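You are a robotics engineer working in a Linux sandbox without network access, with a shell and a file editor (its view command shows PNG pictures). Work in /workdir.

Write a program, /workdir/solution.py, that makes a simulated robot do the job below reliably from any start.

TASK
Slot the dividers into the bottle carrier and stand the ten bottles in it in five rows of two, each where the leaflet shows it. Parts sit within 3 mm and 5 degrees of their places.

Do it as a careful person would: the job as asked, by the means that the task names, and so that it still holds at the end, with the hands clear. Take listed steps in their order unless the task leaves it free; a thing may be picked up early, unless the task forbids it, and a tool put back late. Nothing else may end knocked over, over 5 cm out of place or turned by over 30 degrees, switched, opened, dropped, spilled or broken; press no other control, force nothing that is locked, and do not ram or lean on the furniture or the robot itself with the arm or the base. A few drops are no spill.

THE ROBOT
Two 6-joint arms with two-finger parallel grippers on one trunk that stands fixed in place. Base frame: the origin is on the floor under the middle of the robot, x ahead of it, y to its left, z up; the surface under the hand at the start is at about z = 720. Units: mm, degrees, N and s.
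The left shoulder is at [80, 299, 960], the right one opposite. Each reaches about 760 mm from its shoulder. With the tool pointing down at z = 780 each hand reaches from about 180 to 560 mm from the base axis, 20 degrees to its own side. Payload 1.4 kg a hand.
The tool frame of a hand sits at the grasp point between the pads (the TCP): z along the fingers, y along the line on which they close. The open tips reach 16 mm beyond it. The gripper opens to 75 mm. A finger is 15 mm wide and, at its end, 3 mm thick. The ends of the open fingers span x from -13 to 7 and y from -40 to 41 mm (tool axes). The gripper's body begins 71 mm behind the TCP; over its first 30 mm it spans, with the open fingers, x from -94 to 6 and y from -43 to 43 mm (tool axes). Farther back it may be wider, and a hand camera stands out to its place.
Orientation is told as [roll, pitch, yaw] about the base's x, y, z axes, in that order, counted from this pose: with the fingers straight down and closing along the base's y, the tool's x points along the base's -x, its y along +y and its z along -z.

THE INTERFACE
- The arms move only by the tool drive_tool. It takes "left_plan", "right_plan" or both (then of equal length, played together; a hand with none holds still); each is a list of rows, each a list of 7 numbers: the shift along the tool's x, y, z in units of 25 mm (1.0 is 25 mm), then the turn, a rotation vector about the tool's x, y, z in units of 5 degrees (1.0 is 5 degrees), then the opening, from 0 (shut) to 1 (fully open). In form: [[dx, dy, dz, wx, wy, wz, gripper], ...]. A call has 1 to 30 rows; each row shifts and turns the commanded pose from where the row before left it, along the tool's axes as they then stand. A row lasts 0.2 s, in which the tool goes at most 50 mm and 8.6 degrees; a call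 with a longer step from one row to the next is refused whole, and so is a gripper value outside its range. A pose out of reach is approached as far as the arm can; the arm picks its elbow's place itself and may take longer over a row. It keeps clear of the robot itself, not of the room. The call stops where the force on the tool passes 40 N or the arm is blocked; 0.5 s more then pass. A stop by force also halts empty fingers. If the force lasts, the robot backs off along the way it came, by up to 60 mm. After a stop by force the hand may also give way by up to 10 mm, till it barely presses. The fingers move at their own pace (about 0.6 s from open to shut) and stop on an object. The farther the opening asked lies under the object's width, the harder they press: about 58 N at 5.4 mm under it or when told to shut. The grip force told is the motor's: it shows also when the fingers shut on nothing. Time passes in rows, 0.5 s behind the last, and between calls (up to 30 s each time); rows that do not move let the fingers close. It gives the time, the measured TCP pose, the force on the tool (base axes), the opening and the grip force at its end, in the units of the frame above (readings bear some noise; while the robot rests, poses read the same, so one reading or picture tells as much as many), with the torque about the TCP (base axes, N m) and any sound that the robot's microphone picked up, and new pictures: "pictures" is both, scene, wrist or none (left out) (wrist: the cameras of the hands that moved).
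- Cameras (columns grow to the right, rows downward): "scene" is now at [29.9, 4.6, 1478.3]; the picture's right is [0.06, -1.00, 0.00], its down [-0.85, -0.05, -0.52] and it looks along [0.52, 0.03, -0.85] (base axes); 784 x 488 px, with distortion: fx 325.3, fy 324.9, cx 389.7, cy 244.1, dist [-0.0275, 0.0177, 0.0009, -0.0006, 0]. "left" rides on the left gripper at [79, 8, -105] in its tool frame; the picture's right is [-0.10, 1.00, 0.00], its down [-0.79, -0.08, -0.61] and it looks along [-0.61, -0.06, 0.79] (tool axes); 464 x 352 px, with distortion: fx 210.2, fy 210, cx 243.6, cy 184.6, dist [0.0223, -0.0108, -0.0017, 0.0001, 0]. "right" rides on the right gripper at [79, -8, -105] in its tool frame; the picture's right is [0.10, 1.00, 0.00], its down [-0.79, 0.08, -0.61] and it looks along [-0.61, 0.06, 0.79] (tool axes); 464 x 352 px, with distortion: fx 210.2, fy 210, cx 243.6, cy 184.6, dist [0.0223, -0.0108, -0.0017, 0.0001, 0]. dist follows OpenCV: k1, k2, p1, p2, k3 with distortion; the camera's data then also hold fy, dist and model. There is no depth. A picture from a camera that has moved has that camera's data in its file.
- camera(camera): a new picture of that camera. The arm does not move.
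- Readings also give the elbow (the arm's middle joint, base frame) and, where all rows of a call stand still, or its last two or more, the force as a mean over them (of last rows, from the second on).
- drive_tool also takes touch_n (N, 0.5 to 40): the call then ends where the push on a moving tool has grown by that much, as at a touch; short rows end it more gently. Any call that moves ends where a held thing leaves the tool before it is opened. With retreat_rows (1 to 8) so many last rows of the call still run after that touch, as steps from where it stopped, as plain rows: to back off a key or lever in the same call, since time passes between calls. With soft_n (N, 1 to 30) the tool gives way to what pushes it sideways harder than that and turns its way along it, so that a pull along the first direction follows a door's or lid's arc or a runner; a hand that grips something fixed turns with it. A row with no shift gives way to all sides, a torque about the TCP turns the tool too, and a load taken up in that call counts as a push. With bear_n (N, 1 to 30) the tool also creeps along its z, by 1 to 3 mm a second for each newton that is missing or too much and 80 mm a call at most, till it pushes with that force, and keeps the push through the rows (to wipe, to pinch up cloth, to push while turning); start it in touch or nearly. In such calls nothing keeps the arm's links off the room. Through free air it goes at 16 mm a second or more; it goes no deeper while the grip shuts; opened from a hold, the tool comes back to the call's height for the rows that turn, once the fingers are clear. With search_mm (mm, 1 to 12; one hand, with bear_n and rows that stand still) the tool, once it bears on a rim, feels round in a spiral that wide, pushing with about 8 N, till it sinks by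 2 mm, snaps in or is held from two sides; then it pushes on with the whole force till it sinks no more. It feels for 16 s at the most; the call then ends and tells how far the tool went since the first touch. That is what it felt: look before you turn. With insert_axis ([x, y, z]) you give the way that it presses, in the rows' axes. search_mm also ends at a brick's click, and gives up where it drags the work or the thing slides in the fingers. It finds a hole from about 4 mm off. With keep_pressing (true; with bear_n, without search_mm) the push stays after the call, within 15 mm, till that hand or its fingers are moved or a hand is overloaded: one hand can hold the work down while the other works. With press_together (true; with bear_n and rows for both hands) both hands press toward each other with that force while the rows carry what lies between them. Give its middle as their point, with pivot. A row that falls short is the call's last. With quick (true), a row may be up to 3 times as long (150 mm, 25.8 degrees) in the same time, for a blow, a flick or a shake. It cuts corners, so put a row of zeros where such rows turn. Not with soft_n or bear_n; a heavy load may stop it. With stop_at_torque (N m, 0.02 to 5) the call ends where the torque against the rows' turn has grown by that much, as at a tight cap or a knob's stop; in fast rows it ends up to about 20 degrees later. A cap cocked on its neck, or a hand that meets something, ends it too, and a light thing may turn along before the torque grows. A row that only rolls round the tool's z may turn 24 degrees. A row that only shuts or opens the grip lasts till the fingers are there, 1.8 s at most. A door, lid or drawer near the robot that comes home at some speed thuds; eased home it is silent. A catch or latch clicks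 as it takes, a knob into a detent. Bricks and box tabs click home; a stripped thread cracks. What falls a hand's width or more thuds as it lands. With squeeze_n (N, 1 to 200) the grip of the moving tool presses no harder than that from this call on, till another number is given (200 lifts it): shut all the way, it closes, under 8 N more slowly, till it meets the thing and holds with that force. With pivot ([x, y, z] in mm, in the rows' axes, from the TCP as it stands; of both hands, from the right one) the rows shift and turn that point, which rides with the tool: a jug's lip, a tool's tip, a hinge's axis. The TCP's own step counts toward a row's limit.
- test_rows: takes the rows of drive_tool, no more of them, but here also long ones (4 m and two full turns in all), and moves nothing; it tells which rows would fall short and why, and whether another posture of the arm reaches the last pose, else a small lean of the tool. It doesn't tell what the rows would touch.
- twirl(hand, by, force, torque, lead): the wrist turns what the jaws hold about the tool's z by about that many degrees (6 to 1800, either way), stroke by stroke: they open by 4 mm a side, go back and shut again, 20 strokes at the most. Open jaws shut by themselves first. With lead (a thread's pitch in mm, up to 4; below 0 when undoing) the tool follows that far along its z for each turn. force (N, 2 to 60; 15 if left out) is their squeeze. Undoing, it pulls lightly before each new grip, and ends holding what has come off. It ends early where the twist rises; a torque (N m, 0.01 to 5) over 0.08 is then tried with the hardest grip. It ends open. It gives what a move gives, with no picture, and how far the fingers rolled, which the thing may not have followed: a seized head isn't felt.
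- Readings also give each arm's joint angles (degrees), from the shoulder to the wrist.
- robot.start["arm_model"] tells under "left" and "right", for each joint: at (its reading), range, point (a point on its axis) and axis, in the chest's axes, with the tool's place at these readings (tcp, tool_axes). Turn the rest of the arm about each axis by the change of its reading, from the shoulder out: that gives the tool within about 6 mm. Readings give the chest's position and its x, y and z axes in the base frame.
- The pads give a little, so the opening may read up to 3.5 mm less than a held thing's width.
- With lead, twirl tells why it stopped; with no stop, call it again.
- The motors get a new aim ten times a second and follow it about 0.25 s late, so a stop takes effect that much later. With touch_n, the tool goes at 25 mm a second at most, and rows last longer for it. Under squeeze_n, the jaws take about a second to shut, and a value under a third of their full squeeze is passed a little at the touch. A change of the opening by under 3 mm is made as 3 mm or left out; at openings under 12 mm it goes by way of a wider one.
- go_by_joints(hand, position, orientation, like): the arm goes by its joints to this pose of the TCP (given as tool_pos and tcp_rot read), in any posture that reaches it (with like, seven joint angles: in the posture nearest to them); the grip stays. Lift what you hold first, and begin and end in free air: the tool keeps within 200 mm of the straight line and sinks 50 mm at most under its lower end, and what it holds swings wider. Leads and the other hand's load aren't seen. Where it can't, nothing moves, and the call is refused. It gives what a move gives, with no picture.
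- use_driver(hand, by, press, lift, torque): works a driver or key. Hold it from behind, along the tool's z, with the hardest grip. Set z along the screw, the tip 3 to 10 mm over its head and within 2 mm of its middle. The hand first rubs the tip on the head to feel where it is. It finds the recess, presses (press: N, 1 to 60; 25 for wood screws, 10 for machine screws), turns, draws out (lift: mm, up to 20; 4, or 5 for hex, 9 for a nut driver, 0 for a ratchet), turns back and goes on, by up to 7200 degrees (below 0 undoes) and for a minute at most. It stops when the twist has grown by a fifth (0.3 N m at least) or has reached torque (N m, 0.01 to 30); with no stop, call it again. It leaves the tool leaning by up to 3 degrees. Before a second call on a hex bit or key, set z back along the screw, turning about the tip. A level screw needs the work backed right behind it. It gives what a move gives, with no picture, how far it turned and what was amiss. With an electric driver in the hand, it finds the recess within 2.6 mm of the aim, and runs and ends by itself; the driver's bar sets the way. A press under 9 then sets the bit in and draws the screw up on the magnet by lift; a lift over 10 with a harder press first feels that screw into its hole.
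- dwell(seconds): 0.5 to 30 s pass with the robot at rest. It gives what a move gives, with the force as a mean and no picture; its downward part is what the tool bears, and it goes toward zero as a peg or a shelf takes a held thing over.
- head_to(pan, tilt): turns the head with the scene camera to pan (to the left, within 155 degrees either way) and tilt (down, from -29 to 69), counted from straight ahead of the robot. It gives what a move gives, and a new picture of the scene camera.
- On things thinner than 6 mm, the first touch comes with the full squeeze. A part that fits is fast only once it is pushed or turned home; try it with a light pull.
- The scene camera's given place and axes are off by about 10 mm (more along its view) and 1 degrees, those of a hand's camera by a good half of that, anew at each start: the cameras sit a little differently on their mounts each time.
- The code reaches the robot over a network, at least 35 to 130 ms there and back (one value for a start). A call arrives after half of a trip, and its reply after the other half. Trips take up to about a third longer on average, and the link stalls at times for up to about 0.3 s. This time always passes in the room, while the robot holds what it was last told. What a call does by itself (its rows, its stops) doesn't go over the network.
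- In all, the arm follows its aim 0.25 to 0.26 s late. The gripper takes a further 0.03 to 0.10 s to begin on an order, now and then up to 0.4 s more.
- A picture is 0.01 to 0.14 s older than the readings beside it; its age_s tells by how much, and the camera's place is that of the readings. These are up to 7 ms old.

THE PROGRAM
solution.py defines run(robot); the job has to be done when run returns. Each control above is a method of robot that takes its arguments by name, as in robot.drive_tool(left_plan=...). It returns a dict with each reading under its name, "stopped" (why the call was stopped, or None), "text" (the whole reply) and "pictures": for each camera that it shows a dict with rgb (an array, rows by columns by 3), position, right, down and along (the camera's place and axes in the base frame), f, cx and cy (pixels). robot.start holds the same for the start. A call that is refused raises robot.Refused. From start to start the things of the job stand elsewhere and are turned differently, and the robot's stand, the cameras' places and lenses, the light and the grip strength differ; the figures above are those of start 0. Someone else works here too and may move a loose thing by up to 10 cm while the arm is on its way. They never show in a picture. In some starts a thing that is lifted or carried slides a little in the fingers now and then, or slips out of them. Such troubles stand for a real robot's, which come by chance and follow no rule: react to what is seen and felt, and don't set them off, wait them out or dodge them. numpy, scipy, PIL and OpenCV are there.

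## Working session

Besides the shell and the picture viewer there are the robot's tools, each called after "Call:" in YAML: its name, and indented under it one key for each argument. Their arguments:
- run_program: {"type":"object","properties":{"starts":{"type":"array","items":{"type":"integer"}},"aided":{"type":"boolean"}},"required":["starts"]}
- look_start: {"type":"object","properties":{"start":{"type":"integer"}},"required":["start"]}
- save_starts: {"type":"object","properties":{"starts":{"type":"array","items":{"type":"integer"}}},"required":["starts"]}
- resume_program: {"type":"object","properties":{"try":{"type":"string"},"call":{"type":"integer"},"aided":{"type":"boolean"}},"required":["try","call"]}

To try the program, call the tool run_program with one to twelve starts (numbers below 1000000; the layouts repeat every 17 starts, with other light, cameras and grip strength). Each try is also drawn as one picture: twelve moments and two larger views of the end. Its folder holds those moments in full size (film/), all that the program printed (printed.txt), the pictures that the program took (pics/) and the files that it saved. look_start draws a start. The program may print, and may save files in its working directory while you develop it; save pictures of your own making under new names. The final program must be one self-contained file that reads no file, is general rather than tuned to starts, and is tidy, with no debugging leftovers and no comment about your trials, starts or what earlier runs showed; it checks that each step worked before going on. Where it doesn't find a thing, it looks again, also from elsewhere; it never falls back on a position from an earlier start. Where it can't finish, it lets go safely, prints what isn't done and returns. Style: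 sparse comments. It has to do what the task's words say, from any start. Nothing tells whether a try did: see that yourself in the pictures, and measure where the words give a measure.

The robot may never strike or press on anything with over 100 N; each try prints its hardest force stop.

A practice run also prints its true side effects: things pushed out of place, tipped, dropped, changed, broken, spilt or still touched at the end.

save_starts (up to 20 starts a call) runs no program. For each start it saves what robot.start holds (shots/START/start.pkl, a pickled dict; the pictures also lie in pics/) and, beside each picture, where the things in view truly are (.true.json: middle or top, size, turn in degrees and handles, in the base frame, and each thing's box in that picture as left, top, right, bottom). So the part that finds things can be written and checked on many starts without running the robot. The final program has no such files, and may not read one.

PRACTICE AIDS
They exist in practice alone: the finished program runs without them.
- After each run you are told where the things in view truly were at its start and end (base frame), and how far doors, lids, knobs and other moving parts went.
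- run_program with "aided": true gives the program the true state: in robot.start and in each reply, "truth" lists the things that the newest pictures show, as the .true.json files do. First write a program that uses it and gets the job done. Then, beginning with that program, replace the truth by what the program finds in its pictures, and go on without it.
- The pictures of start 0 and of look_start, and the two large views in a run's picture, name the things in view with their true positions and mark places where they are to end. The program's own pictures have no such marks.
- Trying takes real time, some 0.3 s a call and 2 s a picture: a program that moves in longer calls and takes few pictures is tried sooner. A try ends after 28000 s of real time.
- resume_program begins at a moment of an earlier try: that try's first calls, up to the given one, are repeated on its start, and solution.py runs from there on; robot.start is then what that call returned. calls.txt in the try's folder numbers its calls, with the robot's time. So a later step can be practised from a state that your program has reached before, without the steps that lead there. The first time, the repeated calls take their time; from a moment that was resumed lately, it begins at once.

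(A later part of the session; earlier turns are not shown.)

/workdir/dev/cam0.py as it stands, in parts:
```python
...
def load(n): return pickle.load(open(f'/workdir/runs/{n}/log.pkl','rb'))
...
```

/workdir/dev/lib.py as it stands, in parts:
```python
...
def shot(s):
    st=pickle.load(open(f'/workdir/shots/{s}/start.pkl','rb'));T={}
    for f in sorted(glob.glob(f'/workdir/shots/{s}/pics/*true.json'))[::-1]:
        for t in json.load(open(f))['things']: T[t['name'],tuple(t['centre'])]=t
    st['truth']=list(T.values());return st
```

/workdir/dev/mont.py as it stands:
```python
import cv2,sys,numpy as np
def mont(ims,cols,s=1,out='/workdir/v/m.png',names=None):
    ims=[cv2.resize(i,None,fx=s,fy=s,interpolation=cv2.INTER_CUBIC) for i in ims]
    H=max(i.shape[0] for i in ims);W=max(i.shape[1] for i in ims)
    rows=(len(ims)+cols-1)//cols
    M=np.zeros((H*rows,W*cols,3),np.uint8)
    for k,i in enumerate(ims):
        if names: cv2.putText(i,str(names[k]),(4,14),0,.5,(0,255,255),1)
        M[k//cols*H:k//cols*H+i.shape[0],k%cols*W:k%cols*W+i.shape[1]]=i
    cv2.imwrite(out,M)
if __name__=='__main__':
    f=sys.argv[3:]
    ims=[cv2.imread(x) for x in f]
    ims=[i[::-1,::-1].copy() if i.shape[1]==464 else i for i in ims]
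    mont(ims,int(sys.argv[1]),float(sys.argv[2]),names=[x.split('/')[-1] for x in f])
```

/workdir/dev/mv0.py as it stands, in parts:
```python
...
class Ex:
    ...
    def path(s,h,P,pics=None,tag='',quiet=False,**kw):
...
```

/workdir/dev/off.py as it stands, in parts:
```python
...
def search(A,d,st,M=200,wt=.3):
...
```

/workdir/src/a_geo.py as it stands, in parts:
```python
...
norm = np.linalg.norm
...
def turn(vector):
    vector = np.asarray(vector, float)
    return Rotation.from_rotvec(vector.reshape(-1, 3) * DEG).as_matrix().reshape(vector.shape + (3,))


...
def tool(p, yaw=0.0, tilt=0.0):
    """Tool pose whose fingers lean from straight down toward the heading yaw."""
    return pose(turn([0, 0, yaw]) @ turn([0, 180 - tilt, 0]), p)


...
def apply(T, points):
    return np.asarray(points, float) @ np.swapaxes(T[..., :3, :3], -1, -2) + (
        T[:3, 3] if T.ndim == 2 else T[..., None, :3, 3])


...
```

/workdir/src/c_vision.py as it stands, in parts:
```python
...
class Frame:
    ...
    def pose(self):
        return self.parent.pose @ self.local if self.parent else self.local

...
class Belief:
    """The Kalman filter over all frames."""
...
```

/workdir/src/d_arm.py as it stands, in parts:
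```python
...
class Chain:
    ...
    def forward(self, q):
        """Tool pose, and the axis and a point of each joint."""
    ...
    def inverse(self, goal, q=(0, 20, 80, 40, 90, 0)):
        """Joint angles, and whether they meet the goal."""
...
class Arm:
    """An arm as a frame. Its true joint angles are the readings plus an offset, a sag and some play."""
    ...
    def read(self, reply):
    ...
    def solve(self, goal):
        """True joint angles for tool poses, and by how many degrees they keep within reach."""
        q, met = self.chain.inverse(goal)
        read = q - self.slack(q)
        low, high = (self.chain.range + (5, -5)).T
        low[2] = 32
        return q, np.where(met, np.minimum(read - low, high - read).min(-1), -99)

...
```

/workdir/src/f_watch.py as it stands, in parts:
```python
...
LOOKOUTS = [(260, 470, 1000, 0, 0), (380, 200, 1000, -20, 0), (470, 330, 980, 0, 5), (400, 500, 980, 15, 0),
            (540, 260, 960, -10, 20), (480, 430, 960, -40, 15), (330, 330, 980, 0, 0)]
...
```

```bash
cd /workdir && cat build.sh dev/ed.py dev/lib.py dev/sm.sh dev/st.py dev/replay.py dev/ev.py dev/ev2.py dev/t5.py dev/dry.sh; ls runs | tail -40; df -h /workdir
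```

```text
#!/bin/bash
cd /workdir
if [ "$1" = final ]; then cat src/[a-y]_*.py | grep -v '#dbg$' > solution.py; else cat src/*.py > solution.py; fi
python -c "import ast;ast.parse(open('/workdir/solution.py').read())" && wc -l solution.py
n=$(ls runs | tail -1 | cut -c1-3); cp solution.py dev/prog/$(printf %03d $((10#$n+1))).py
class F:
    def __init__(s,n):
        import glob; s.f=glob.glob(f'/workdir/src/{n}_*.py')[0]; s.s=open(s.f).read()
    def __enter__(s): return s
    def __exit__(s,e,*a):
        if e is None: open(s.f,'w').write(s.s)
    def r(s,a,b):
        assert a in s.s,('missing',a); s.s=s.s.replace(a,b)
    def cut(s,a,b,new):
        i=s.s.index(a);j=s.s.index(b,i+1) if b else len(s.s);s.s=s.s[:i]+new+s.s[j:]
import glob,pickle,time,sys,os
os.environ.setdefault('OPENBLAS_NUM_THREADS','1')
for _f in sorted(glob.glob('/workdir/src/[a-y]_*.py')): exec(compile(open(_f).read(),_f,'exec'))
GAMMA=float(os.environ.get('GAMMA',1))
exec(open('/workdir/src/z_dbg.py').read().split('class Spy')[0])
from mont import mont
np.set_printoptions(precision=2,suppress=True,linewidth=170)
def tpose(t): return pose(turn([0,0,t['yaw']+90]),[*t['centre'][:2],t['foot_top_z'][0]])
def overlay(B,v,s=2,things=None,hands=False):
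    im=cv2.resize(np.ascontiguousarray(v.rgb[:,:,::-1]),None,fx=s,fy=s,interpolation=cv2.INTER_CUBIC)
    def dot(u,c): cv2.circle(im,tuple(np.int32(((np.clip(u,-999,2999)+.5)*s-.5)*16).tolist()),12,c,-1,cv2.LINE_AA,4)
    for t in things or B.things:
        if not t.known: continue
        uv,n,pol,_=v.trace(*B.outline(t.shape,t.pose,v,B.screens(t,v)))
        if not len(uv): continue
        w=assign(np.zeros(len(uv)),*v.candidates(uv,n,pol,4),.7)[1]
        for u,k in zip(uv,w): dot(u,(0,255,0) if k>.5 else (0,0,255))
    if hands:
        for a in B.arms:
            for u in v.project(apply(a.pose,skin_of(hand_hulls(a.width)[:6 if a.camera is v.camera else None],12))): dot(u,(255,255,0))
    return im[::-1,::-1].copy() if v.camera.parent else im

import json
def shot(s):
    st=pickle.load(open(f'/workdir/shots/{s}/start.pkl','rb'));T={}
    for f in sorted(glob.glob(f'/workdir/shots/{s}/pics/*true.json'))[::-1]:
        for t in json.load(open(f))['things']: T[t['name'],tuple(t['centre'])]=t
    st['truth']=list(T.values());return st
for d in /workdir/runs/$1*; do echo "== $(basename $d) picks $(grep -c PICK $d/out.txt) sunkfail $(grep -c 'sunk False' $d/out.txt)/$(grep -c sunk $d/out.txt)"; grep -E "TROUBLE|REFUS|STEP .* [2-9] [0-9inf.]+$" $d/out.txt | sed -E 's/; the commanded.*//; s/ bottle//; s/TROUBLE/!/; s/STEP //; s/the //g; s/^ *([0-9]+)\.[0-9]/\1/' | cut -c1-60 | head -${2:-16} | tr '\n' '|'; echo; done
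import re,sys,numpy as np
np.set_printoptions(precision=1,suppress=True,linewidth=200)
def vec(s): return np.array([float(x) for x in s.split()])
for run in sys.argv[1:]:
    print(run);last=None;land=[];n=0;bias=None
    for l in open(f'/workdir/runs/{run}/out.txt'):
        V=re.findall(r'\[([-\d. e+]*)\]',l)
        if ' PICK ' in l: arm=('left' in l and 'L' or 'R')+l.split()[-1];n=0;land=[];bias=None
        if ' STAND ' in l: n=0;land=[]
        if 'steer' in l: last=vec(V[0]);n+=1
        if 'BIAS' in l: bias=vec(' '.join(l.split()[-3:]))
        if ' land ' in l: land.append(vec(V[0]))
        if 'STOOD' in l and bias is not None and len(V)>1:
            print('%-7s %-6s n%2d'%(l.split()[2],arm,n),'steer',last[:5],'bias',bias[:2],'land',len(land),land[-1],'est',vec(V[0])[:2],'true',vec(V[1])[:2])
# replay.py RUN shots(comma) [scale] [cams]: replays a run with its own program and draws the chosen looks
import sys,os,pickle,glob,io
os.environ.setdefault('OPENBLAS_NUM_THREADS','1')
run_=sys.argv[1];want=[int(x) for x in sys.argv[2].split(',')];sc=float(sys.argv[3]) if len(sys.argv)>3 else 1.3
cams=sys.argv[4] if len(sys.argv)>4 else 'lrs'
D=glob.glob(f'/workdir/runs/*{run_}')[0]
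exec(compile(open(f'/workdir/dev/prog/{os.path.basename(D)[:3]}.py').read(),'prog','exec'))
exec('def overlay'+open('/workdir/dev/lib.py').read().split('def overlay')[1].split('import json')[0])
from mont import mont
C=pickle.load(open(D+'/calls.pkl','rb'));F=sorted(glob.glob(D+'/pics/*.png'),key=lambda f:int(os.path.basename(f).split('_')[0]))[3:]
class Rep:
    class Refused(Exception): pass
    def __init__(s):
        s.start=C[0][2];s.i=0;s.p=0
        for p in s.start['pictures'].values(): p['rgb']=cv2.imdecode(p['rgb'],1)
    def __getattr__(s,name):
        def f(**k):
            s.i+=1;n,kk,r=C[s.i];assert n==name,(s.i,n,name)
            if isinstance(r,str): raise s.Refused(r)
            for c,p in r['pictures'].items():
                assert c in F[s.p],(c,F[s.p]);r=dict(r,pictures={c:dict(p,rgb=cv2.imread(F[s.p])[:,:,::-1].copy())});s.p+=1
            return r
        return f
ims=[];nm=[]
class Done(BaseException): pass
def pic(job,n):
    if n in want:
        for v in job.views:
            k=v.camera.parent.name[0] if v.camera.parent else 's'
            if k not in cams: continue
            im=overlay(job.belief,v,sc*(1 if k!='s' or 'w' in cams else 2.2),things=[type('x',(),dict(known=False))] if 'n' in cams else None)
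            if k=='s' and 'w' not in cams:
                h=[a for a in job.arms if a.held];c=v.project(h[0].held.middle if h else job.carrier.middle)*sc*2.2
                im=cv2.getRectSubPix(im,(int(464*sc),int(352*sc)),tuple(c.tolist()))
            ims.append(im);nm.append(f'{n}{k}')
    if n>=max(want):
        globals()['job']=job;raise Done
DBG['pic']=pic;DBG['out']=io.StringIO()
try: _run(Spy(Rep()))
except Done: pass
finally:
    if ims: mont(ims,min(len(ims),max(1,int(1900/max(i.shape[1] for i in ims)))),names=nm)
from lib import *
for run in sys.argv[1:]:
    C=pickle.load(open(f'/workdir/runs/{run}/calls.pkl','rb'));st=C[0][2]
    B=Belief();A=[Arm(B,n,dict(st,pictures={k:v for k,v in st['pictures'].items()})) for n in('left','right')]
    for i,(n,k,r) in enumerate(C):
        if isinstance(r,dict) and 'meet the other' in r['text']:
            if i and not globals().get('shown'): print(r['text'][:700]);shown=1
            for a in A: a.read(r)
            F=[a.chain.forward(a.q) for a in A]
            sk=[apply(f[0],hand_skin(round(a.width))) for f,a in zip(F,A)]
            d=norm(sk[0][:,None]-sk[1],axis=2);j=np.unravel_index(d.argmin(),d.shape)
            print(run,r['time_s'],'hand-hand %.0f'%d.min(),apply(inv(F[0][0]),sk[0][j[0]]),apply(inv(F[1][0]),sk[1][j[1]]),'Lskin-R %.0f'%heights(A[1].solids(A[1].q),sk[0]).max(1).min(),'Rskin-L %.0f'%heights(A[0].solids(A[0].q),sk[1]).max(1).min())
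            print('    ',r['left_tool_pos'],r['left_tcp_rot'],r['right_tool_pos'],r['right_tcp_rot'])
            print('    joints L',F[0][2][3:].round().tolist(),'R',F[1][2][3:].round().tolist())
from lib import *
import re
HB=np.array([(-44,0,-190,40),(-44,0,-135,45),(-44,0,-75,68),(-20,0,-25,52),(0,0,0,42),(45,0,-125,25),(95,0,-124,35)],float)
def balls(ch,q):
    T,ax,p=ch.forward(q)
    c=np.vstack([np.linspace(p[2],p[3],5),p[4],apply(T,HB[:,:3])]);return c,np.r_[[45]*6,HB[:,3]]
ok=[]
for run in sys.argv[1:]:
    C=pickle.load(open(f'/workdir/runs/{run}/calls.pkl','rb'));st=C[0][2]
    B=Belief();A=[Arm(B,n,st) for n in('left','right')]
    for i,(n,k,r) in enumerate(C):
        if not isinstance(r,dict) or 'left_tool_pos' not in r: continue
        if n=='drive_tool':
            a=A[0] if 'left_plan' in k else A[1];o=A[a is A[0]];rows=np.array(k[a.name+'_plan'])
            if len(rows)>7 or 'meet' in r['text']:
                T=a.chain.forward(a.q)[0];Ts=[]
                for w in rows: T=T@pose(turn(w[3:6]*5),w[:3]*25);Ts.append(T)
                qs=a.chain.inverse(np.array(Ts),a.q)[0];c2,r2=balls(o.chain,o.q);g=[];w=[]
                for q in qs:
                    c,rr=balls(a.chain,q);d=norm(c[:,None]-c2,axis=2)-rr[:,None]-r2;g.append(d.min());w.append(np.unravel_index(d.argmin(),d.shape))
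                m=re.search(r'can: row (\d+).*meet the other arm; short by ([\d.]+)',r['text'])
                if m: j=int(m[1])-1;print(run,r['time_s'],'row',j+1,'of',len(rows),'short',m[2],np.round(g[max(j-2,0):j+3]),w[j],re.search('out of reach.*',r['text'])[0][40:200])
                else: j=np.argmin(g);ok.append((round(g[j]),run,r['time_s'],w[j]))
        for a in A: a.read(r)
print(sorted(ok)[:25])
# kinematic dry run with true poses and a perfect robot
from lib import *
class Fake:
    class Refused(Exception): pass
    def __init__(s,st):
        s.start=st;s.r=dict(st);s.n=0
        s.ch={h:Chain(st['arm_model'][h],shift(*st['chest position'])) for h in('left','right')}
        s.T={h:pose(Rotation.from_euler('xyz',st[h+'_tcp_rot'],degrees=True).as_matrix()@np.diag([-1,1,-1]),st[h+'_tool_pos']) for h in s.ch}
    def drive_tool(s,**k):
        for h in s.ch:
            for r in k.get(h+'_plan',[]):
                r=np.array(r);assert norm(r[:3])<=2 and norm(r[3:6])*5<=8.6,r
                s.T[h]=s.T[h]@pose(turn(r[3:6]*5),r[:3]*25);DBG['t']+=.2
            if h+'_plan' in k:
                s.r[h+'_tool_pos']=s.T[h][:3,3];s.r[h+'_tcp_rot']=Rotation.from_matrix(s.T[h][:3,:3]@np.diag([-1,1,-1])).as_euler('xyz',degrees=True)
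                s.r[h+'_joint angles']=np.insert(s.ch[h].inverse(s.T[h])[0],2,0);s.r[h+'_gripper_width']=r[6]*75 or s.w
        DBG['t']+=.6;DBG['last']=s.r
        return s.r
Arm.lead=lambda s,w,q=None:np.zeros(6)
class Dry(Job):
    def take_over(s,a): pass
    def look(s,arms=None):
        DBG['t']+=.4 if arms else 1
        return {t:.8 for t in s.things}
    def pick(s,t,plan): s.robot.w=t.shape.width;Job.pick(s,t,plan)
    def survey(s):
        D=list(s.dividers)
        for t in s.robot.start['truth']:
            n=t['name'];k=[b for b in s.bottles if b.name in n]
            th=s.carrier if n=='bottle carrier' else D.pop() if n=='divider' else k[0] if k else None
            if th: th.put(tpose(t),None,np.ones(6));th.known=True
        s.votes[:]=(GROUND[:,0]>340)&(GROUND[:,1]>-550)
        for t in s.robot.start['truth']:
            if 'tray' in t['name']: s.votes[(abs(apply(inv(tpose(t)),GROUND)[:,:2])<130).all(1)]=0
        for a in s.arms: s.lookout(a,2)
for n in sys.argv[1:]:
    t0=time.time();DBG['t']=0;Dry(Fake(shot(int(n)))).work();print('cpu',time.time()-t0)
cd /workdir/dev
(for i in 0 2 4 6 8 10 12 14 16; do python t5.py $i > /tmp/dry$i.txt 2>&1; done) & (for i in 1 3 5 7 9 11 13 15; do python t5.py $i > /tmp/dry$i.txt 2>&1; done); wait
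bash drysum.sh
002_start16
003_start1
004_start13
004_start14
004_start6
005_start2
005_start5
006_start14
007_start14
007_start3
007_start8
008_start14
008_start3
009_start14
009_start3
010_start14
010_start3
010_start5
010_start8
011_start0
011_start11
011_start14
011_start3
012_start18
012_start19
012_start21
012_start22
012_start23
012_start24
012_start25
012_start26
012_start27
012_start29
Filesystem      Size  Used Avail Use% Mounted on
/dev/vda        252G  5.0G   77G   7% /
```

```bash
cd /workdir && ls runs/012_start22; for s in 22 23 26 27; do echo == $s; grep FINAL runs/012_start$s/out.txt | cut -c1-150; done
```

```text
calls.pkl
calls.txt
film
film.png
out.txt
pics
printed.txt
solution.py
== 22
910.1 FINAL black [ 0.73  0.73 -0.15] 0.06 true [1.53 0.64 0.95] tilt 0 abs [-12.51  26.12  -1.15]
910.1 FINAL pink [ 0.06  0.65 -0.07] 0.06 true [-0.09  0.09  0.5 ] tilt 0 abs [-11.68  23.58  -0.51]
910.1 FINAL green [-0.69 -0.99  0.03] 0.11 true [-0.06 -1.63 -0.05] tilt 0 abs [-9.45 26.45  0.03]
910.1 FINAL blue [-0.23 -1.37  0.04] 0.11 true [ 0.24 -1.03 -0.05] tilt 0 abs [-9.49 22.59  0.15]
910.1 FINAL coral [ 0.64 -0.49  0.06] 0.07 true [ 1.13 -0.69  0.3 ] tilt 0 abs [-6.58 25.94 -0.29]
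910.1 FINAL lilac [-0.11  0.15  0.05] 0.08 true [ 0.44 -0.17 -0.05] tilt 0 abs [-6.8  23.13  0.15]
910.1 FINAL purple [-0.38  1.02 -0.07] 0.09 true [-0.74  1.03  0.3 ] tilt 0 abs [-3.04 25.49 -0.43]
910.1 FINAL white [-0.74  0.8   0.02] 0.17 true [-0.37  0.63  0.25] tilt 0 abs [-3.88 22.82 -0.18]
910.1 FINAL yellow [ 0.56  0.01 -0.14] 0.05 true [ 0.59 -0.02  0.39] tilt 0 abs [-0.62 25.48 -0.6 ]
910.1 FINAL grey [-0.37 -0.72 -0.06] 0.08 true [-1.03 -0.57  0.39] tilt 0 abs [-0.04 22.3  -0.42]
== 23
849.5 FINAL black [ 1.22  0.66 -0.15] 0.08 true [1.31 0.7  0.95] tilt 0 abs [-7.   -3.11 -1.25]
849.5 FINAL pink [-0.52 -0.59  0.03] 0.02 true [-0.92 -0.23  0.5 ] tilt 0 abs [-6.42 -2.77 -0.56]
849.5 FINAL green [-0.03 -1.64 -0.05] 0.05 true [-0.19 -2.57 -0.05] tilt 0 abs [-7.26 -2.02 -0.11]
849.5 FINAL blue [-0.81 -1.31  0.11] 0.04 true [-0.96 -1.07 -0.05] tilt 0 abs [-7.36 -2.4   0.11]
849.5 FINAL coral [-0.31  1.67  0.14] 0.07 true [-0.47  1.68  0.3 ] tilt 0 abs [-8.17 -2.76 -0.23]
849.5 FINAL lilac [ 0.18 -0.35  0.12] 0.06 true [ 0.7  -0.47 -0.05] tilt 0 abs [-8.63 -1.72  0.16]
849.5 FINAL purple [-1.04 -0.4   0.06] 0.08 true [-1.24 -0.38  0.3 ] tilt 0 abs [-8.87 -2.57 -0.28]
849.5 FINAL white [ 0.26 -0.33 -0.03] 0.07 true [ 0.42 -0.34  0.25] tilt 0 abs [-9.01 -1.74 -0.26]
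849.5 FINAL yellow [-0.37 -0.52  0.07] 0.04 true [-0.55 -0.02  0.4 ] tilt 0 abs [-9.74 -2.87 -0.34]
849.5 FINAL grey [-1.73 -1.44 -0.16] 0.07 true [-1.81 -0.7   0.4 ] tilt 0 abs [-9.71 -2.31 -0.51]
== 26
1125.1 FINAL black [-0.65  0.01 -0.01] 0.04 true [ 0.4  -0.53  0.95] tilt 0 abs [-8.05  4.67 -0.94]
1125.1 FINAL pink [-0.26  0.2   0.08] 0.04 true [-0.17 -0.18  0.5 ] tilt 0 abs [-7.04  3.41 -0.27]
1125.1 FINAL green [-0.8  -1.08  0.03] 0.05 true [ 0.15 -1.6  -0.05] tilt 0 abs [-6.84  4.72  0.07]
1125.1 FINAL blue [-1.34 -0.02  0.02] 0.09 true [-1.36 -0.2  -0.05] tilt 0 abs [-5.81  3.27  0.21]
1125.1 FINAL coral [-1.49 -0.64 -0.05] 0.09 true [-0.99 -0.62  0.3 ] tilt 0 abs [-5.25  4.26 -0.37]
1125.1 FINAL lilac [-0.56 -0.76 -0.02] 0.16 true [ 0.39 -1.37 -0.05] tilt 0 abs [-5.67  3.74  0.14]
1125.1 FINAL purple [ 0.03  0.33 -0.06] 0.16 true [0.86 0.2  0.3 ] tilt 0 abs [-4.52  4.49 -0.4 ]
1125.1 FINAL white [-0.47  0.26 -0.06] 0.16 true [0.29 0.55 0.25] tilt 0 abs [-4.35  2.91 -0.22]
1125.1 FINAL yellow [-0.17 -0.1  -0.03] 0.11 true [0.67 0.12 0.4 ] tilt 0 abs [-3.42  4.2  -0.5 ]
1125.1 FINAL grey [-0.76 -0.5  -0.05] 0.13 true [ 0.04 -0.52  0.4 ] tilt 0 abs [-3.33  3.28 -0.38]
== 27
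1045.7 FINAL black [-0.24 -0.2  -0.17] 0.06 true [-0.58 -0.8   0.98] tilt 0 abs [-8.1   2.8  -1.14]
1045.7 FINAL pink [-0.33 -0.43 -0.06] 0.04 true [-0.19 -0.72  0.44] tilt 0 abs [-8.6   2.52 -0.49]
1045.7 FINAL green [-0.08 -0.35 -0.14] 0.05 true [-0.78 -0.94 -0.01] tilt 0 abs [-7.74  2.76 -0.11]
1045.7 FINAL blue [ 0.52 -0.36 -0.  ] 0.06 true [-0.46  0.15 -0.1 ] tilt 0 abs [-7.53  1.65  0.11]
1045.7 FINAL coral [ 1.65 -0.94  0.01] 0.04 true [ 1.   -0.94  0.34] tilt 0 abs [-7.83  2.18 -0.32]
1045.7 FINAL lilac [-0.43 -0.66 -0.05] 0.12 true [-1.68 -0.05 -0.1 ] tilt 0 abs [-7.28  1.53  0.06]
1045.7 FINAL purple [ 0.42 -0.33 -0.04] 0.1 true [-0.26 -0.14  0.34] tilt 0 abs [-7.81  1.99 -0.36]
1045.7 FINAL white [ 0.09 -0.53 -0.01] 0.18 true [-0.89 -0.12  0.2 ] tilt 0 abs [-7.53  1.75 -0.2 ]
1045.7 FINAL yellow [-0.04 -0.74  0.09] 0.05 true [-0.45 -0.27  0.45] tilt 0 abs [-8.1   1.72 -0.34]
1045.7 FINAL grey [-0.7  -1.21  0.07] 0.07 true [-2.08 -0.31  0.36] tilt 0 abs [-7.16  1.23 -0.28]
```

```bash
cd /workdir/dev && cat > ev3.py <<'E'
from lib import *
import re
HB=np.array([(-44,0,-190,40),(-44,0,-135,45),(-44,0,-75,68),(-20,0,-25,52),(0,0,0,42),(45,0,-125,25),(95,0,-124,35)],float)
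def balls(ch,q):
    T,ax,p=ch.forward(q)
    c=np.vstack([np.linspace(p[1],p[2],5)[:-1],np.linspace(p[2],p[3],5),p[4],apply(T,HB[:,:3])]);return c,np.r_[[45]*10,HB[:,3]]
N=['u0','u1','u2','u3','el','f1','f2','f3','f4','w','h0','h1','h2','h3','h4','c0','c1']
ok=[]
for run in sys.argv[1:]:
    C=pickle.load(open(f'/workdir/runs/{run}/calls.pkl','rb'));st=C[0][2]
    B=Belief();A=[Arm(B,n,st) for n in('left','right')];seen=0
    for i,(n,k,r) in enumerate(C):
        if not isinstance(r,dict) or 'left_tool_pos' not in r: continue
        if n=='drive_tool':
            a=A[0] if 'left_plan' in k else A[1];o=A[a is A[0]];rows=np.array(k[a.name+'_plan'])
            if len(rows)>7 or 'meet' in r['text']:
                T=a.chain.forward(a.q)[0];Ts=[]
                for w in rows: T=T@pose(turn(w[3:6]*5),w[:3]*25);Ts.append(T)
                qs=a.chain.inverse(np.array(Ts),a.q)[0];c2,r2=balls(o.chain,o.q);g=[];w=[]
                for q in qs:
                    c,rr=balls(a.chain,q);d=norm(c[:,None]-c2,axis=2)-rr[:,None]-r2;g.append(d.min());u=np.unravel_index(d.argmin(),d.shape);w.append((a.name[0],N[u[0]],N[u[1]],(c[u[0]]-c2[u[1]]).round().tolist()))
                m=re.search(r'can: row (\d+).*meet the other arm; short by ([\d.]+)',r['text'])
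                if m:
                    j=int(m[1])-1;seen+=1
                    if seen<3: print(run,r['time_s'],'row',j+1,'of',len(rows),'short',m[2],np.round(g[max(j-2,0):j+3]),w[j])
                else: j=np.argmin(g);ok.append((round(g[j]),run,r['time_s'],w[j]))
        for a in A: a.read(r)
for x in sorted(ok)[:14]: print(x)
print('elbow-ish')
for x in [x for x in sorted(ok) if set(x[3][1:3])&{'u2','u3','el','f1','f2'}][:14]: print(x)
print(A[0].chain.points, A[0].chain.axes, A[0].chain.zero)
E
python ev3.py 012_start18 012_start21 012_start27 012_start29 012_start22 012_start23 012_start26 2>&1 | cut -c1-170
```

```text
012_start18 736.9 row 3 of 12 short 5.0 [35. 35. 35. 36. 36.] ('r', 'f1', 'h2', [21.0, -143.0, 36.0])
012_start18 762.3 row 4 of 8 short 9.0 [45. 45. 45. 46. 46.] ('r', 'f1', 'h2', [56.0, -148.0, -12.0])
012_start21 799.1 row 9 of 13 short 6.0 [40. 39. 37. 36. 35.] ('r', 'f2', 'h2', [34.0, -129.0, 68.0])
012_start21 824.2 row 7 of 12 short 5.0 [42. 40. 39. 38. 37.] ('r', 'f2', 'h2', [33.0, -130.0, 73.0])
012_start27 713.9 row 24 of 26 short 6.0 [50. 43. 38. 38. 43.] ('r', 'f1', 'h2', [13.0, -147.0, 32.0])
012_start29 845.8 row 22 of 26 short 8.0 [52. 51. 49. 44. 41.] ('r', 'f1', 'h2', [-2.0, -147.0, 67.0])
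012_start29 864.7 row 2 of 5 short 13.0 [52. 45. 42. 42.] ('r', 'f1', 'h2', [2.0, -146.0, 61.0])
(16, '012_start27', 954.9, ('r', 'h2', 'h2', [87.0, -118.0, 40.0]))
(22, '012_start26', 1036.5, ('r', 'h2', 'h2', [98.0, -114.0, 48.0]))
(23, '012_start29', 445.2, ('r', 'h2', 'h2', [41.0, -150.0, -31.0]))
(23, '012_start29', 449.5, ('l', 'h2', 'h2', [-74.0, 137.0, 33.0]))
(24, '012_start18', 534.5, ('l', 'h2', 'h2', [26.0, 151.0, 45.0]))
(24, '012_start23', 615.8, ('r', 'h2', 'h2', [141.0, -74.0, -7.0]))
(25, '012_start27', 541.6, ('l', 'h2', 'h2', [38.0, 157.0, -7.0]))
(26, '012_start23', 619.0, ('r', 'h2', 'h2', [144.0, -74.0, -4.0]))
(26, '012_start29', 452.6, ('r', 'h2', 'h2', [107.0, -120.0, 13.0]))
(27, '012_start18', 541.2, ('l', 'h2', 'h2', [34.0, 159.0, 10.0]))
(27, '012_start18', 559.6, ('l', 'h2', 'h2', [34.0, 159.0, -3.0]))
(27, '012_start29', 580.6, ('l', 'h3', 'h2', [-34.0, 141.0, 26.0]))
(28, '012_start21', 676.5, ('r', 'f3', 'h2', [56.0, -120.0, 47.0]))
(28, '012_start26', 277.7, ('l', 'w', 'h2', [-14.0, 140.0, 4.0]))
elbow-ish
(30, '012_start18', 735.3, ('r', 'f1', 'h2', [26.0, -138.0, 26.0]))
(30, '012_start22', 854.1, ('r', 'f2', 'h2', [55.0, -132.0, -12.0]))
(31, '012_start22', 863.9, ('r', 'f2', 'h2', [51.0, -134.0, 5.0]))
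(32, '012_start22', 849.5, ('r', 'f2', 'h2', [55.0, -134.0, 4.0]))
(34, '012_start21', 921.6, ('l', 'w', 'f1', [-9.0, 124.0, -3.0]))
(34, '012_start21', 1045.2, ('r', 'f1', 'w', [36.0, -118.0, 10.0]))
(34, '012_start26', 995.9, ('r', 'f2', 'h2', [19.0, -140.0, 41.0]))
(36, '012_start18', 782.5, ('l', 'h2', 'f1', [-53.0, 139.0, -18.0]))
(36, '012_start22', 842.1, ('r', 'f2', 'h2', [55.0, -132.0, 41.0]))
(37, '012_start21', 818.5, ('l', 'w', 'f1', [-8.0, 124.0, -27.0]))
(37, '012_start21', 843.6, ('l', 'w', 'f1', [-9.0, 124.0, -24.0]))
(37, '012_start21', 848.4, ('r', 'f2', 'h2', [32.0, -132.0, 64.0]))
(37, '012_start21', 1053.0, ('r', 'f1', 'w', [27.0, -122.0, 25.0]))
(37, '012_start27', 915.4, ('r', 'f1', 'h2', [31.0, -146.0, -9.0]))
[[  60.1  300.   919.2]
 [  79.8  303.4  960.1]
 [  74.9  302.5 1224.1]
 [ 323.   345.1 1239. ]
 [ 362.3  351.8 1165.3]
 [ 323.7  344.8 1129.7]] [[ 0.    0.   -1.  ]
 [-0.17  0.99  0.  ]
 [-0.17  0.99  0.  ]
 [-0.17  0.99  0.  ]
 [ 0.99  0.17  0.01]
 [-0.01  0.01  1.  ]] [ -9.73  -1.09 101.44  79.35  89.44 -11.1 ]
```

```bash
cd /workdir/dev && cat > lo.py <<'E'
from lib import *
st=shot(0);B=Belief();a=Arm(B,'left',st)
for x,y,z,yaw,t in LOOKOUTS:
    print((x,y,z,yaw,t),[(k,round(float(a.solve(tool((x,y,z),yaw,k))[1]),1)) for k in (0,5,10,15,20,25)], a.solve(tool((x,y,z),yaw,10))[0])
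E
python lo.py; grep -n "meet the other" /workdir/runs/012_start18/out.txt | head -2 | cut -c1-400; python - <<'E'
import pickle
C=pickle.load(open('/workdir/runs/012_start18/calls.pkl','rb'))
for n,k,r in C:
    if isinstance(r,dict) and 'meet the other' in r['text']: print(r['text'][:1500]);break
E
```

```text
(260, 470, 1000, 0, 0) [(0, 2.7), (5, 6.4), (10, 10.0), (15, 13.5), (20, 17.0), (25, 20.4)] [-38.39  -1.66 100.67  73.12  83.82 -37.96]
(380, 200, 1000, -20, 0) [(0, -2.5), (5, 3.9), (10, 10.3), (15, 16.6), (20, 22.9), (25, 29.2)] [17.44 14.57 82.63 72.81 89.56 -2.52]
(470, 330, 980, 0, 5) [(0, -99.0), (5, -2.1), (10, 6.9), (15, 15.3), (20, 23.3), (25, 31.1)] [-4.05 33.15 60.72 76.16 89.3  -3.99]
(400, 500, 980, 15, 0) [(0, -99.0), (5, 1.3), (10, 9.1), (15, 16.6), (20, 23.8), (25, 31.0)] [-29.92  28.51  67.86  73.96  87.44 -14.7 ]
(540, 260, 960, -10, 20) [(0, -99.0), (5, -99.0), (10, -99.0), (15, 5.4), (20, 17.6), (25, 27.8)] [ 4.9  63.83 15.   88.   89.12 -5.01]
(480, 430, 960, -40, 15) [(0, -99.0), (5, -3.4), (10, 2.2), (15, 7.2), (20, 11.9), (25, 16.3)] [-15.65  40.75  52.69  80.87  81.76 -55.23]
(330, 330, 980, 0, 0) [(0, 6.7), (5, 11.7), (10, 16.7), (15, 21.8), (20, 26.8), (25, 31.9)] [ -6.03   0.26 103.42  66.38  88.96  -5.94]
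958:736.9 REPLY drive_tool None {'right hand out of reach, approached as far as the arm can': 'row 3 (row 3: the arm would meet the other arm; short by 5.0 mm and 0.0 degrees)'}
1001:762.3 REPLY drive_tool None {'right hand out of reach, approached as far as the arm can': 'row 4 (row 4: the arm would meet the other arm; short by 9.0 mm and 1.0 degrees)'}
time_s: 736.9
left_tool_pos: [338.1, -103.2, 1015.9]
left_tcp_rot: [-3.9, -42.2, -8.5]
left_ft_force: [0.9, -2.8, 1.6]
left_moment: [0.0, -0.01, 0.02]
left_gripper_width: 74.6
left_gripper_force: 0.1
left_joint angles: [62.1, 27.7, 0.0, 67.5, 53.3, 119.9, 43.5]
left_elbow: [127.0, 173.9, 1194.1]
right_tool_pos: [592.7, -123.3, 955.4]
right_tcp_rot: [-3.4, -40.5, 71.1]
right_ft_force: [6.0, 1.3, -0.8]
right_moment: [0.01, 0.05, 0.0]
right_gripper_width: 40.6
right_gripper_force: 58.7
right_joint angles: [12.4, 53.5, 0.0, 36.7, 62.7, 58.5, -49.6]
right_elbow: [287.2, -250.2, 1117.1]
right hand out of reach, approached as far as the arm can: row 3 (row 3: the arm would meet the other arm; short by 5.0 mm and 0.0 degrees)
right joints allow a turn about the tool's z of: [20.0, 0.0]
chest position: [-0.0, 0.1, 959.9]
chest axes: [[1.0, 0.0, 0.0], [0.0, 1.0, 0.0], [0.0, 0.0, 1.0]]
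head pan, tilt: [2.3, 56.9]
```

```bash
cd /workdir/runs && for r in 007* 008* 009* 01*; do grep -n -B3 -E "REPLY.*(left the|leaves|slip|lost|no longer)" $r/out.txt | grep -E "REPLY" | sed "s/^/$r /" | cut -c1-170; done; grep -h "PICK" 011*/out.txt 012*/out.txt | awk '{print}' | grep -E "7[4-9][0-9]\.[0-9]* *\]" | head
```

```text
010_start5 688:504.1 REPLY drive_tool stopped in row 7 (left hand): the held thing left the tool; the commanded pose is now the measured one {'stopped in row 7 (left hand
010_start8 812:569.0 REPLY drive_tool stopped in row 8 (right hand): the held thing left the tool; the commanded pose is now the measured one {'stopped in row 8 (right ha
011_start0 1474:974.7 REPLY drive_tool stopped in row 7 (right hand): the held thing left the tool; the commanded pose is now the measured one {'stopped in row 7 (right h
011_start3 765:509.7 REPLY drive_tool stopped in row 6 (left hand): the held thing left the tool; the commanded pose is now the measured one {'stopped in row 6 (left hand
012_start24 128:109.9 REPLY drive_tool stopped in row 8 (left hand): the held thing left the tool; the commanded pose is now the measured one {'stopped in row 8 (left han
012_start25 47: 47.2 REPLY drive_tool stopped in row 8 (left hand): the held thing left the tool; the commanded pose is now the measured one {'stopped in row 8 (left hand
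012_start25 527-308.5 REPLY drive_tool None {'stops so far': 6}
012_start25 529:310.6 REPLY drive_tool stopped in row 8 (left hand): the held thing left the tool; the commanded pose is now the measured one {'stops so far': 6, 'stopped
012_start26 216:190.5 REPLY drive_tool stopped in row 7 (left hand): the held thing left the tool; the commanded pose is now the measured one {'stopped in row 7 (left han
012_start26 1048:827.5 REPLY drive_tool stopped in row 6 (left hand): the held thing left the tool; the commanded pose is now the measured one {'stopped in row 6 (left ha
012_start26 1152:940.7 REPLY drive_tool stopped in row 8 (right hand): the held thing left the tool; the commanded pose is now the measured one {'stopped in row 8 (right 
012_start29 1068:799.6 REPLY drive_tool stopped in row 5 (right hand): the held thing left the tool; the commanded pose is now the measured one {'stopped in row 5 (right 
```

```bash
cd /workdir/dev && cat mont.py && cat > pics.py <<'E'
# pics.py RUN time [scale]: the first full look after that time
import sys,pickle,glob,os,cv2,numpy as np
from mont import mont
def looks(run):
    D=glob.glob(f'/workdir/runs/*{run}')[0];C=pickle.load(open(D+'/calls.pkl','rb'));F=sorted(glob.glob(D+'/pics/*.png'),key=lambda f:int(os.path.basename(f).split('_')[0]))[3:]
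    p=0;t=0;out=[]
    for n,k,r in C[1:]:
        if isinstance(r,str): continue
        t=r.get('time_s',t)
        for c in r['pictures']: out.append((t,c,F[p],r.get('truth')));p+=1
    return out
if __name__=='__main__':
    ims=[];nm=[]
    for a in sys.argv[1:]:
        run,t,*cams=a.split(':');L=[l for l in looks(run) if l[0]>=float(t)]
        for c in ('left','scene','right'):
            if cams and c[0] not in cams[0]: continue
            l=next(l for l in L if l[1]==c);im=cv2.imread(l[2])
            ims.append(cv2.resize(im[::-1,::-1],None,fx=1.15,fy=1.15) if c!='scene' else cv2.resize(im[100:370,120:660],None,fx=1.5,fy=1.5));nm.append(f'{run[-7:]} {l[0]} {c}')
    mont(ims,3,names=nm)
E
grep -E "TROUBLE|stock" ../runs/012_start24/out.txt | head -12 | cut -c1-120; grep -E "TROUBLE|stock" ../runs/012_start25/out.txt | head -12| cut -c1-120
```

```text
import cv2,sys,numpy as np
def mont(ims,cols,s=1,out='/workdir/v/m.png',names=None):
    ims=[cv2.resize(i,None,fx=s,fy=s,interpolation=cv2.INTER_CUBIC) for i in ims]
    H=max(i.shape[0] for i in ims);W=max(i.shape[1] for i in ims)
    rows=(len(ims)+cols-1)//cols
    M=np.zeros((H*rows,W*cols,3),np.uint8)
    for k,i in enumerate(ims):
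        if names: cv2.putText(i,str(names[k]),(4,14),0,.5,(0,255,255),1)
        M[k//cols*H:k//cols*H+i.shape[0],k%cols*W:k%cols*W+i.shape[1]]=i
    cv2.imwrite(out,M)
if __name__=='__main__':
    f=sys.argv[3:]
    ims=[cv2.imread(x) for x in f]
    ims=[i[::-1,::-1].copy() if i.shape[1]==464 else i for i in ims]
    mont(ims,int(sys.argv[1]),float(sys.argv[2]),names=[x.split('/')[-1] for x in f])
110.7 TROUBLE stopped in row 8 (left hand): the held thing left the tool; the commanded pose is now the measured one
127.2 TROUBLE stopped in row 9 (left hand): the arm was blocked (hand on something outside); the commanded pose is now t
139.1 TROUBLE stopped in row 9 (left hand): the arm was blocked (hand on something outside); the commanded pose is now t
148.9 TROUBLE stopped in row 9 (left hand): the arm was blocked (hand on something outside); the commanded pose is now t
158.7 TROUBLE stopped in row 9 (left hand): the arm was blocked (hand on something outside); the commanded pose is now t
168.5 TROUBLE stopped in row 9 (left hand): the arm was blocked (hand on something outside); the commanded pose is now t
178.3 TROUBLE stopped in row 9 (left hand): the arm was blocked (hand on something outside); the commanded pose is now t
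182.8 TROUBLE the divider is not where it was
192.1 TROUBLE the divider is not where it was
201.5 TROUBLE the divider is not where it was
210.9 TROUBLE the divider is not where it was
220.3 TROUBLE the divider is not where it was
 47.9 TROUBLE stopped in row 8 (left hand): the held thing left the tool; the commanded pose is now the measured one
 60.3 TROUBLE stopped in row 9 (left hand): the arm was blocked (hand on something outside); the commanded pose is now t
 63.3 TROUBLE the divider is not where it was
 68.2 TROUBLE the divider is not where it was
 73.1 TROUBLE the divider is not where it was
 78.1 TROUBLE the divider is not where it was
 83.4 TROUBLE the divider is not where it was
 97.0 TROUBLE stopped in row 11 (left hand): the arm was blocked (hand on something outside); the commanded pose is now 
104.4 TROUBLE stopped in row 9 (left hand): the arm was blocked (hand on something outside); the commanded pose is now t
115.2 TROUBLE stopped in row 11 (left hand): the arm was blocked (hand on something outside); the commanded pose is now 
125.9 TROUBLE stopped in row 11 (left hand): the arm was blocked (hand on something outside); the commanded pose is now 
136.7 TROUBLE stopped in row 11 (left hand): the arm was blocked (hand on something outside); the commanded pose is now 
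```

```bash
cd /workdir/dev && python pics.py 012_start24:111 012_start25:48 011_start3:511 012_start26:191 && for r in 011_start0 011_start3 012_start26 012_start29; do echo == $r; grep -E -A14 "left the tool.*\{" ../runs/$r/out.txt | grep -E "REPLY|find|stock|PICK" | cut -c1-110; done; echo; for r in 010_start5 010_start8 011_start0 011_start3 012_start24 012_start25 012_start26 012_start29; do grep -E "PICK|gripped|travel|hold|left the tool.*\{" ../runs/$r/out.txt | grep -B2 "left the tool" | cut -c1-60 | tr '\n' '|'; echo; done
```

```text
== 011_start0
974.7 REPLY drive_tool stopped in row 7 (right hand): the held thing left the tool; the commanded pose is now 
989.6   find yellow 0 [649.96 -90.   790.37] [ 0.63 -2.6   0.23]
989.6   find yellow 0 [649.96 -90.   790.37] [ 0.63 -2.6   0.23]
== 011_start3
509.7 REPLY drive_tool stopped in row 6 (left hand): the held thing left the tool; the commanded pose is now t
521.9   find pink 0 [500.85 395.98 807.47] [ 0.69  1.48 -1.84]
521.9   find pink 0.73 [464.41 492.14 746.09] [   0.19 -127.73 -126.68]
== 012_start26
190.5 REPLY drive_tool stopped in row 7 (left hand): the held thing left the tool; the commanded pose is now t
204.5   find pink 0 [487.4  507.85 719.91] [ 0.01  0.   -0.  ]
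204.5   find pink 0 [487.4  507.85 719.91] [ 0.01  0.   -0.  ]
204.5   find pink 0 [487.4  507.85 719.91] [ 0.01  0.   -0.  ]
204.5   find white 0.73 [413.89 436.66 721.15] [ 0.06 -0.01  0.  ]
204.5   stock 1 ['pink', 'green', 'coral']
827.5 REPLY drive_tool stopped in row 6 (left hand): the held thing left the tool; the commanded pose is now t
840.5   find white 0 [454.94 604.19 781.12] [ 2.67 -2.65 -0.07]
840.5   find white 0 [454.94 604.19 781.12] [ 2.67 -2.65 -0.07]
840.5   stock 1 ['white', 'divider']
940.7 REPLY drive_tool stopped in row 8 (right hand): the held thing left the tool; the commanded pose is now 
952.1   find yellow 0.81 [ 492.66 -399.16  723.46] [-0.02  0.03  0.  ]
952.1   stock 1 ['divider']
== 012_start29
799.6 REPLY drive_tool stopped in row 5 (right hand): the held thing left the tool; the commanded pose is now 
811.1   find yellow 0.78 [ 455.03 -383.25  724.25] [-0.01 -0.02  0.  ]
811.1   stock 1 ['divider']

501.2   hold 0.83 slid [ 2.15 -0.4   0.89] [-0.4  -0.61  0. |501.2   travel left room [13.7  16.04] via [349.25 485.49 88|504.1 REPLY drive_tool stopped in row 7 (left hand): the hel|
556.9   travel right room [60.   17.85] via [ 530.37 -134.6 |566.9   gripped 36.9 38.66 50.4|569.0 REPLY drive_tool stopped in row 8 (right hand): the he|
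961.5   travel right room [12.62  5.14] via [ 572.65 -116.81|972.6   gripped 40.8 43.68 58.1|974.7 REPLY drive_tool stopped in row 7 (right hand): the he|
507.1   hold 0.7 slid [-1.9  -2.23 -0.3 ] [-0.64  0.7   0.  |507.1   travel left room [21.76 11.75] via [457.54 496.32 87|509.7 REPLY drive_tool stopped in row 6 (left hand): the hel|
 97.9   travel left room [16.76 20.2 ] via [573.43  94.46 88|108.0   gripped 45.9 48.9 59.2|109.9 REPLY drive_tool stopped in row 8 (left hand): the hel|
 24.3   travel left room [60.   13.83] via [471.37 330.78 97| 45.2   gripped 46.1 46.78 50.6| 47.2 REPLY drive_tool stopped in row 8 (left hand): the hel|--|297.0   travel left room [21.29 14.24] via [575.58   3.06 83|308.5   gripped 46.1 48.81 51.0|310.6 REPLY drive_tool stopped in row 8 (left hand): the hel|
177.6   travel left room [20.66 14.24] via [529.59  49.51 83|188.7   gripped 46.0 48.81 52.5|190.5 REPLY drive_tool stopped in row 7 (left hand): the hel|--|814.5   travel left room [60.   19.96] via [393.11 -14.36 95|825.7   gripped 45.9 48.81 53.1|827.5 REPLY drive_tool stopped in row 6 (left hand): the hel|--|927.0   travel right room [60.   16.46] via [ 471.78 -246.42|938.8   gripped 41.2 43.68 48.3|940.7 REPLY drive_tool stopped in row 8 (right hand): the he|
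791.4   travel left room [60. 60.] via [260.33 470.3  999.92|797.7   travel right room [30.11 13.97] via [ 344.56 -302.19|799.6 REPLY drive_tool stopped in row 5 (right hand): the he|
```

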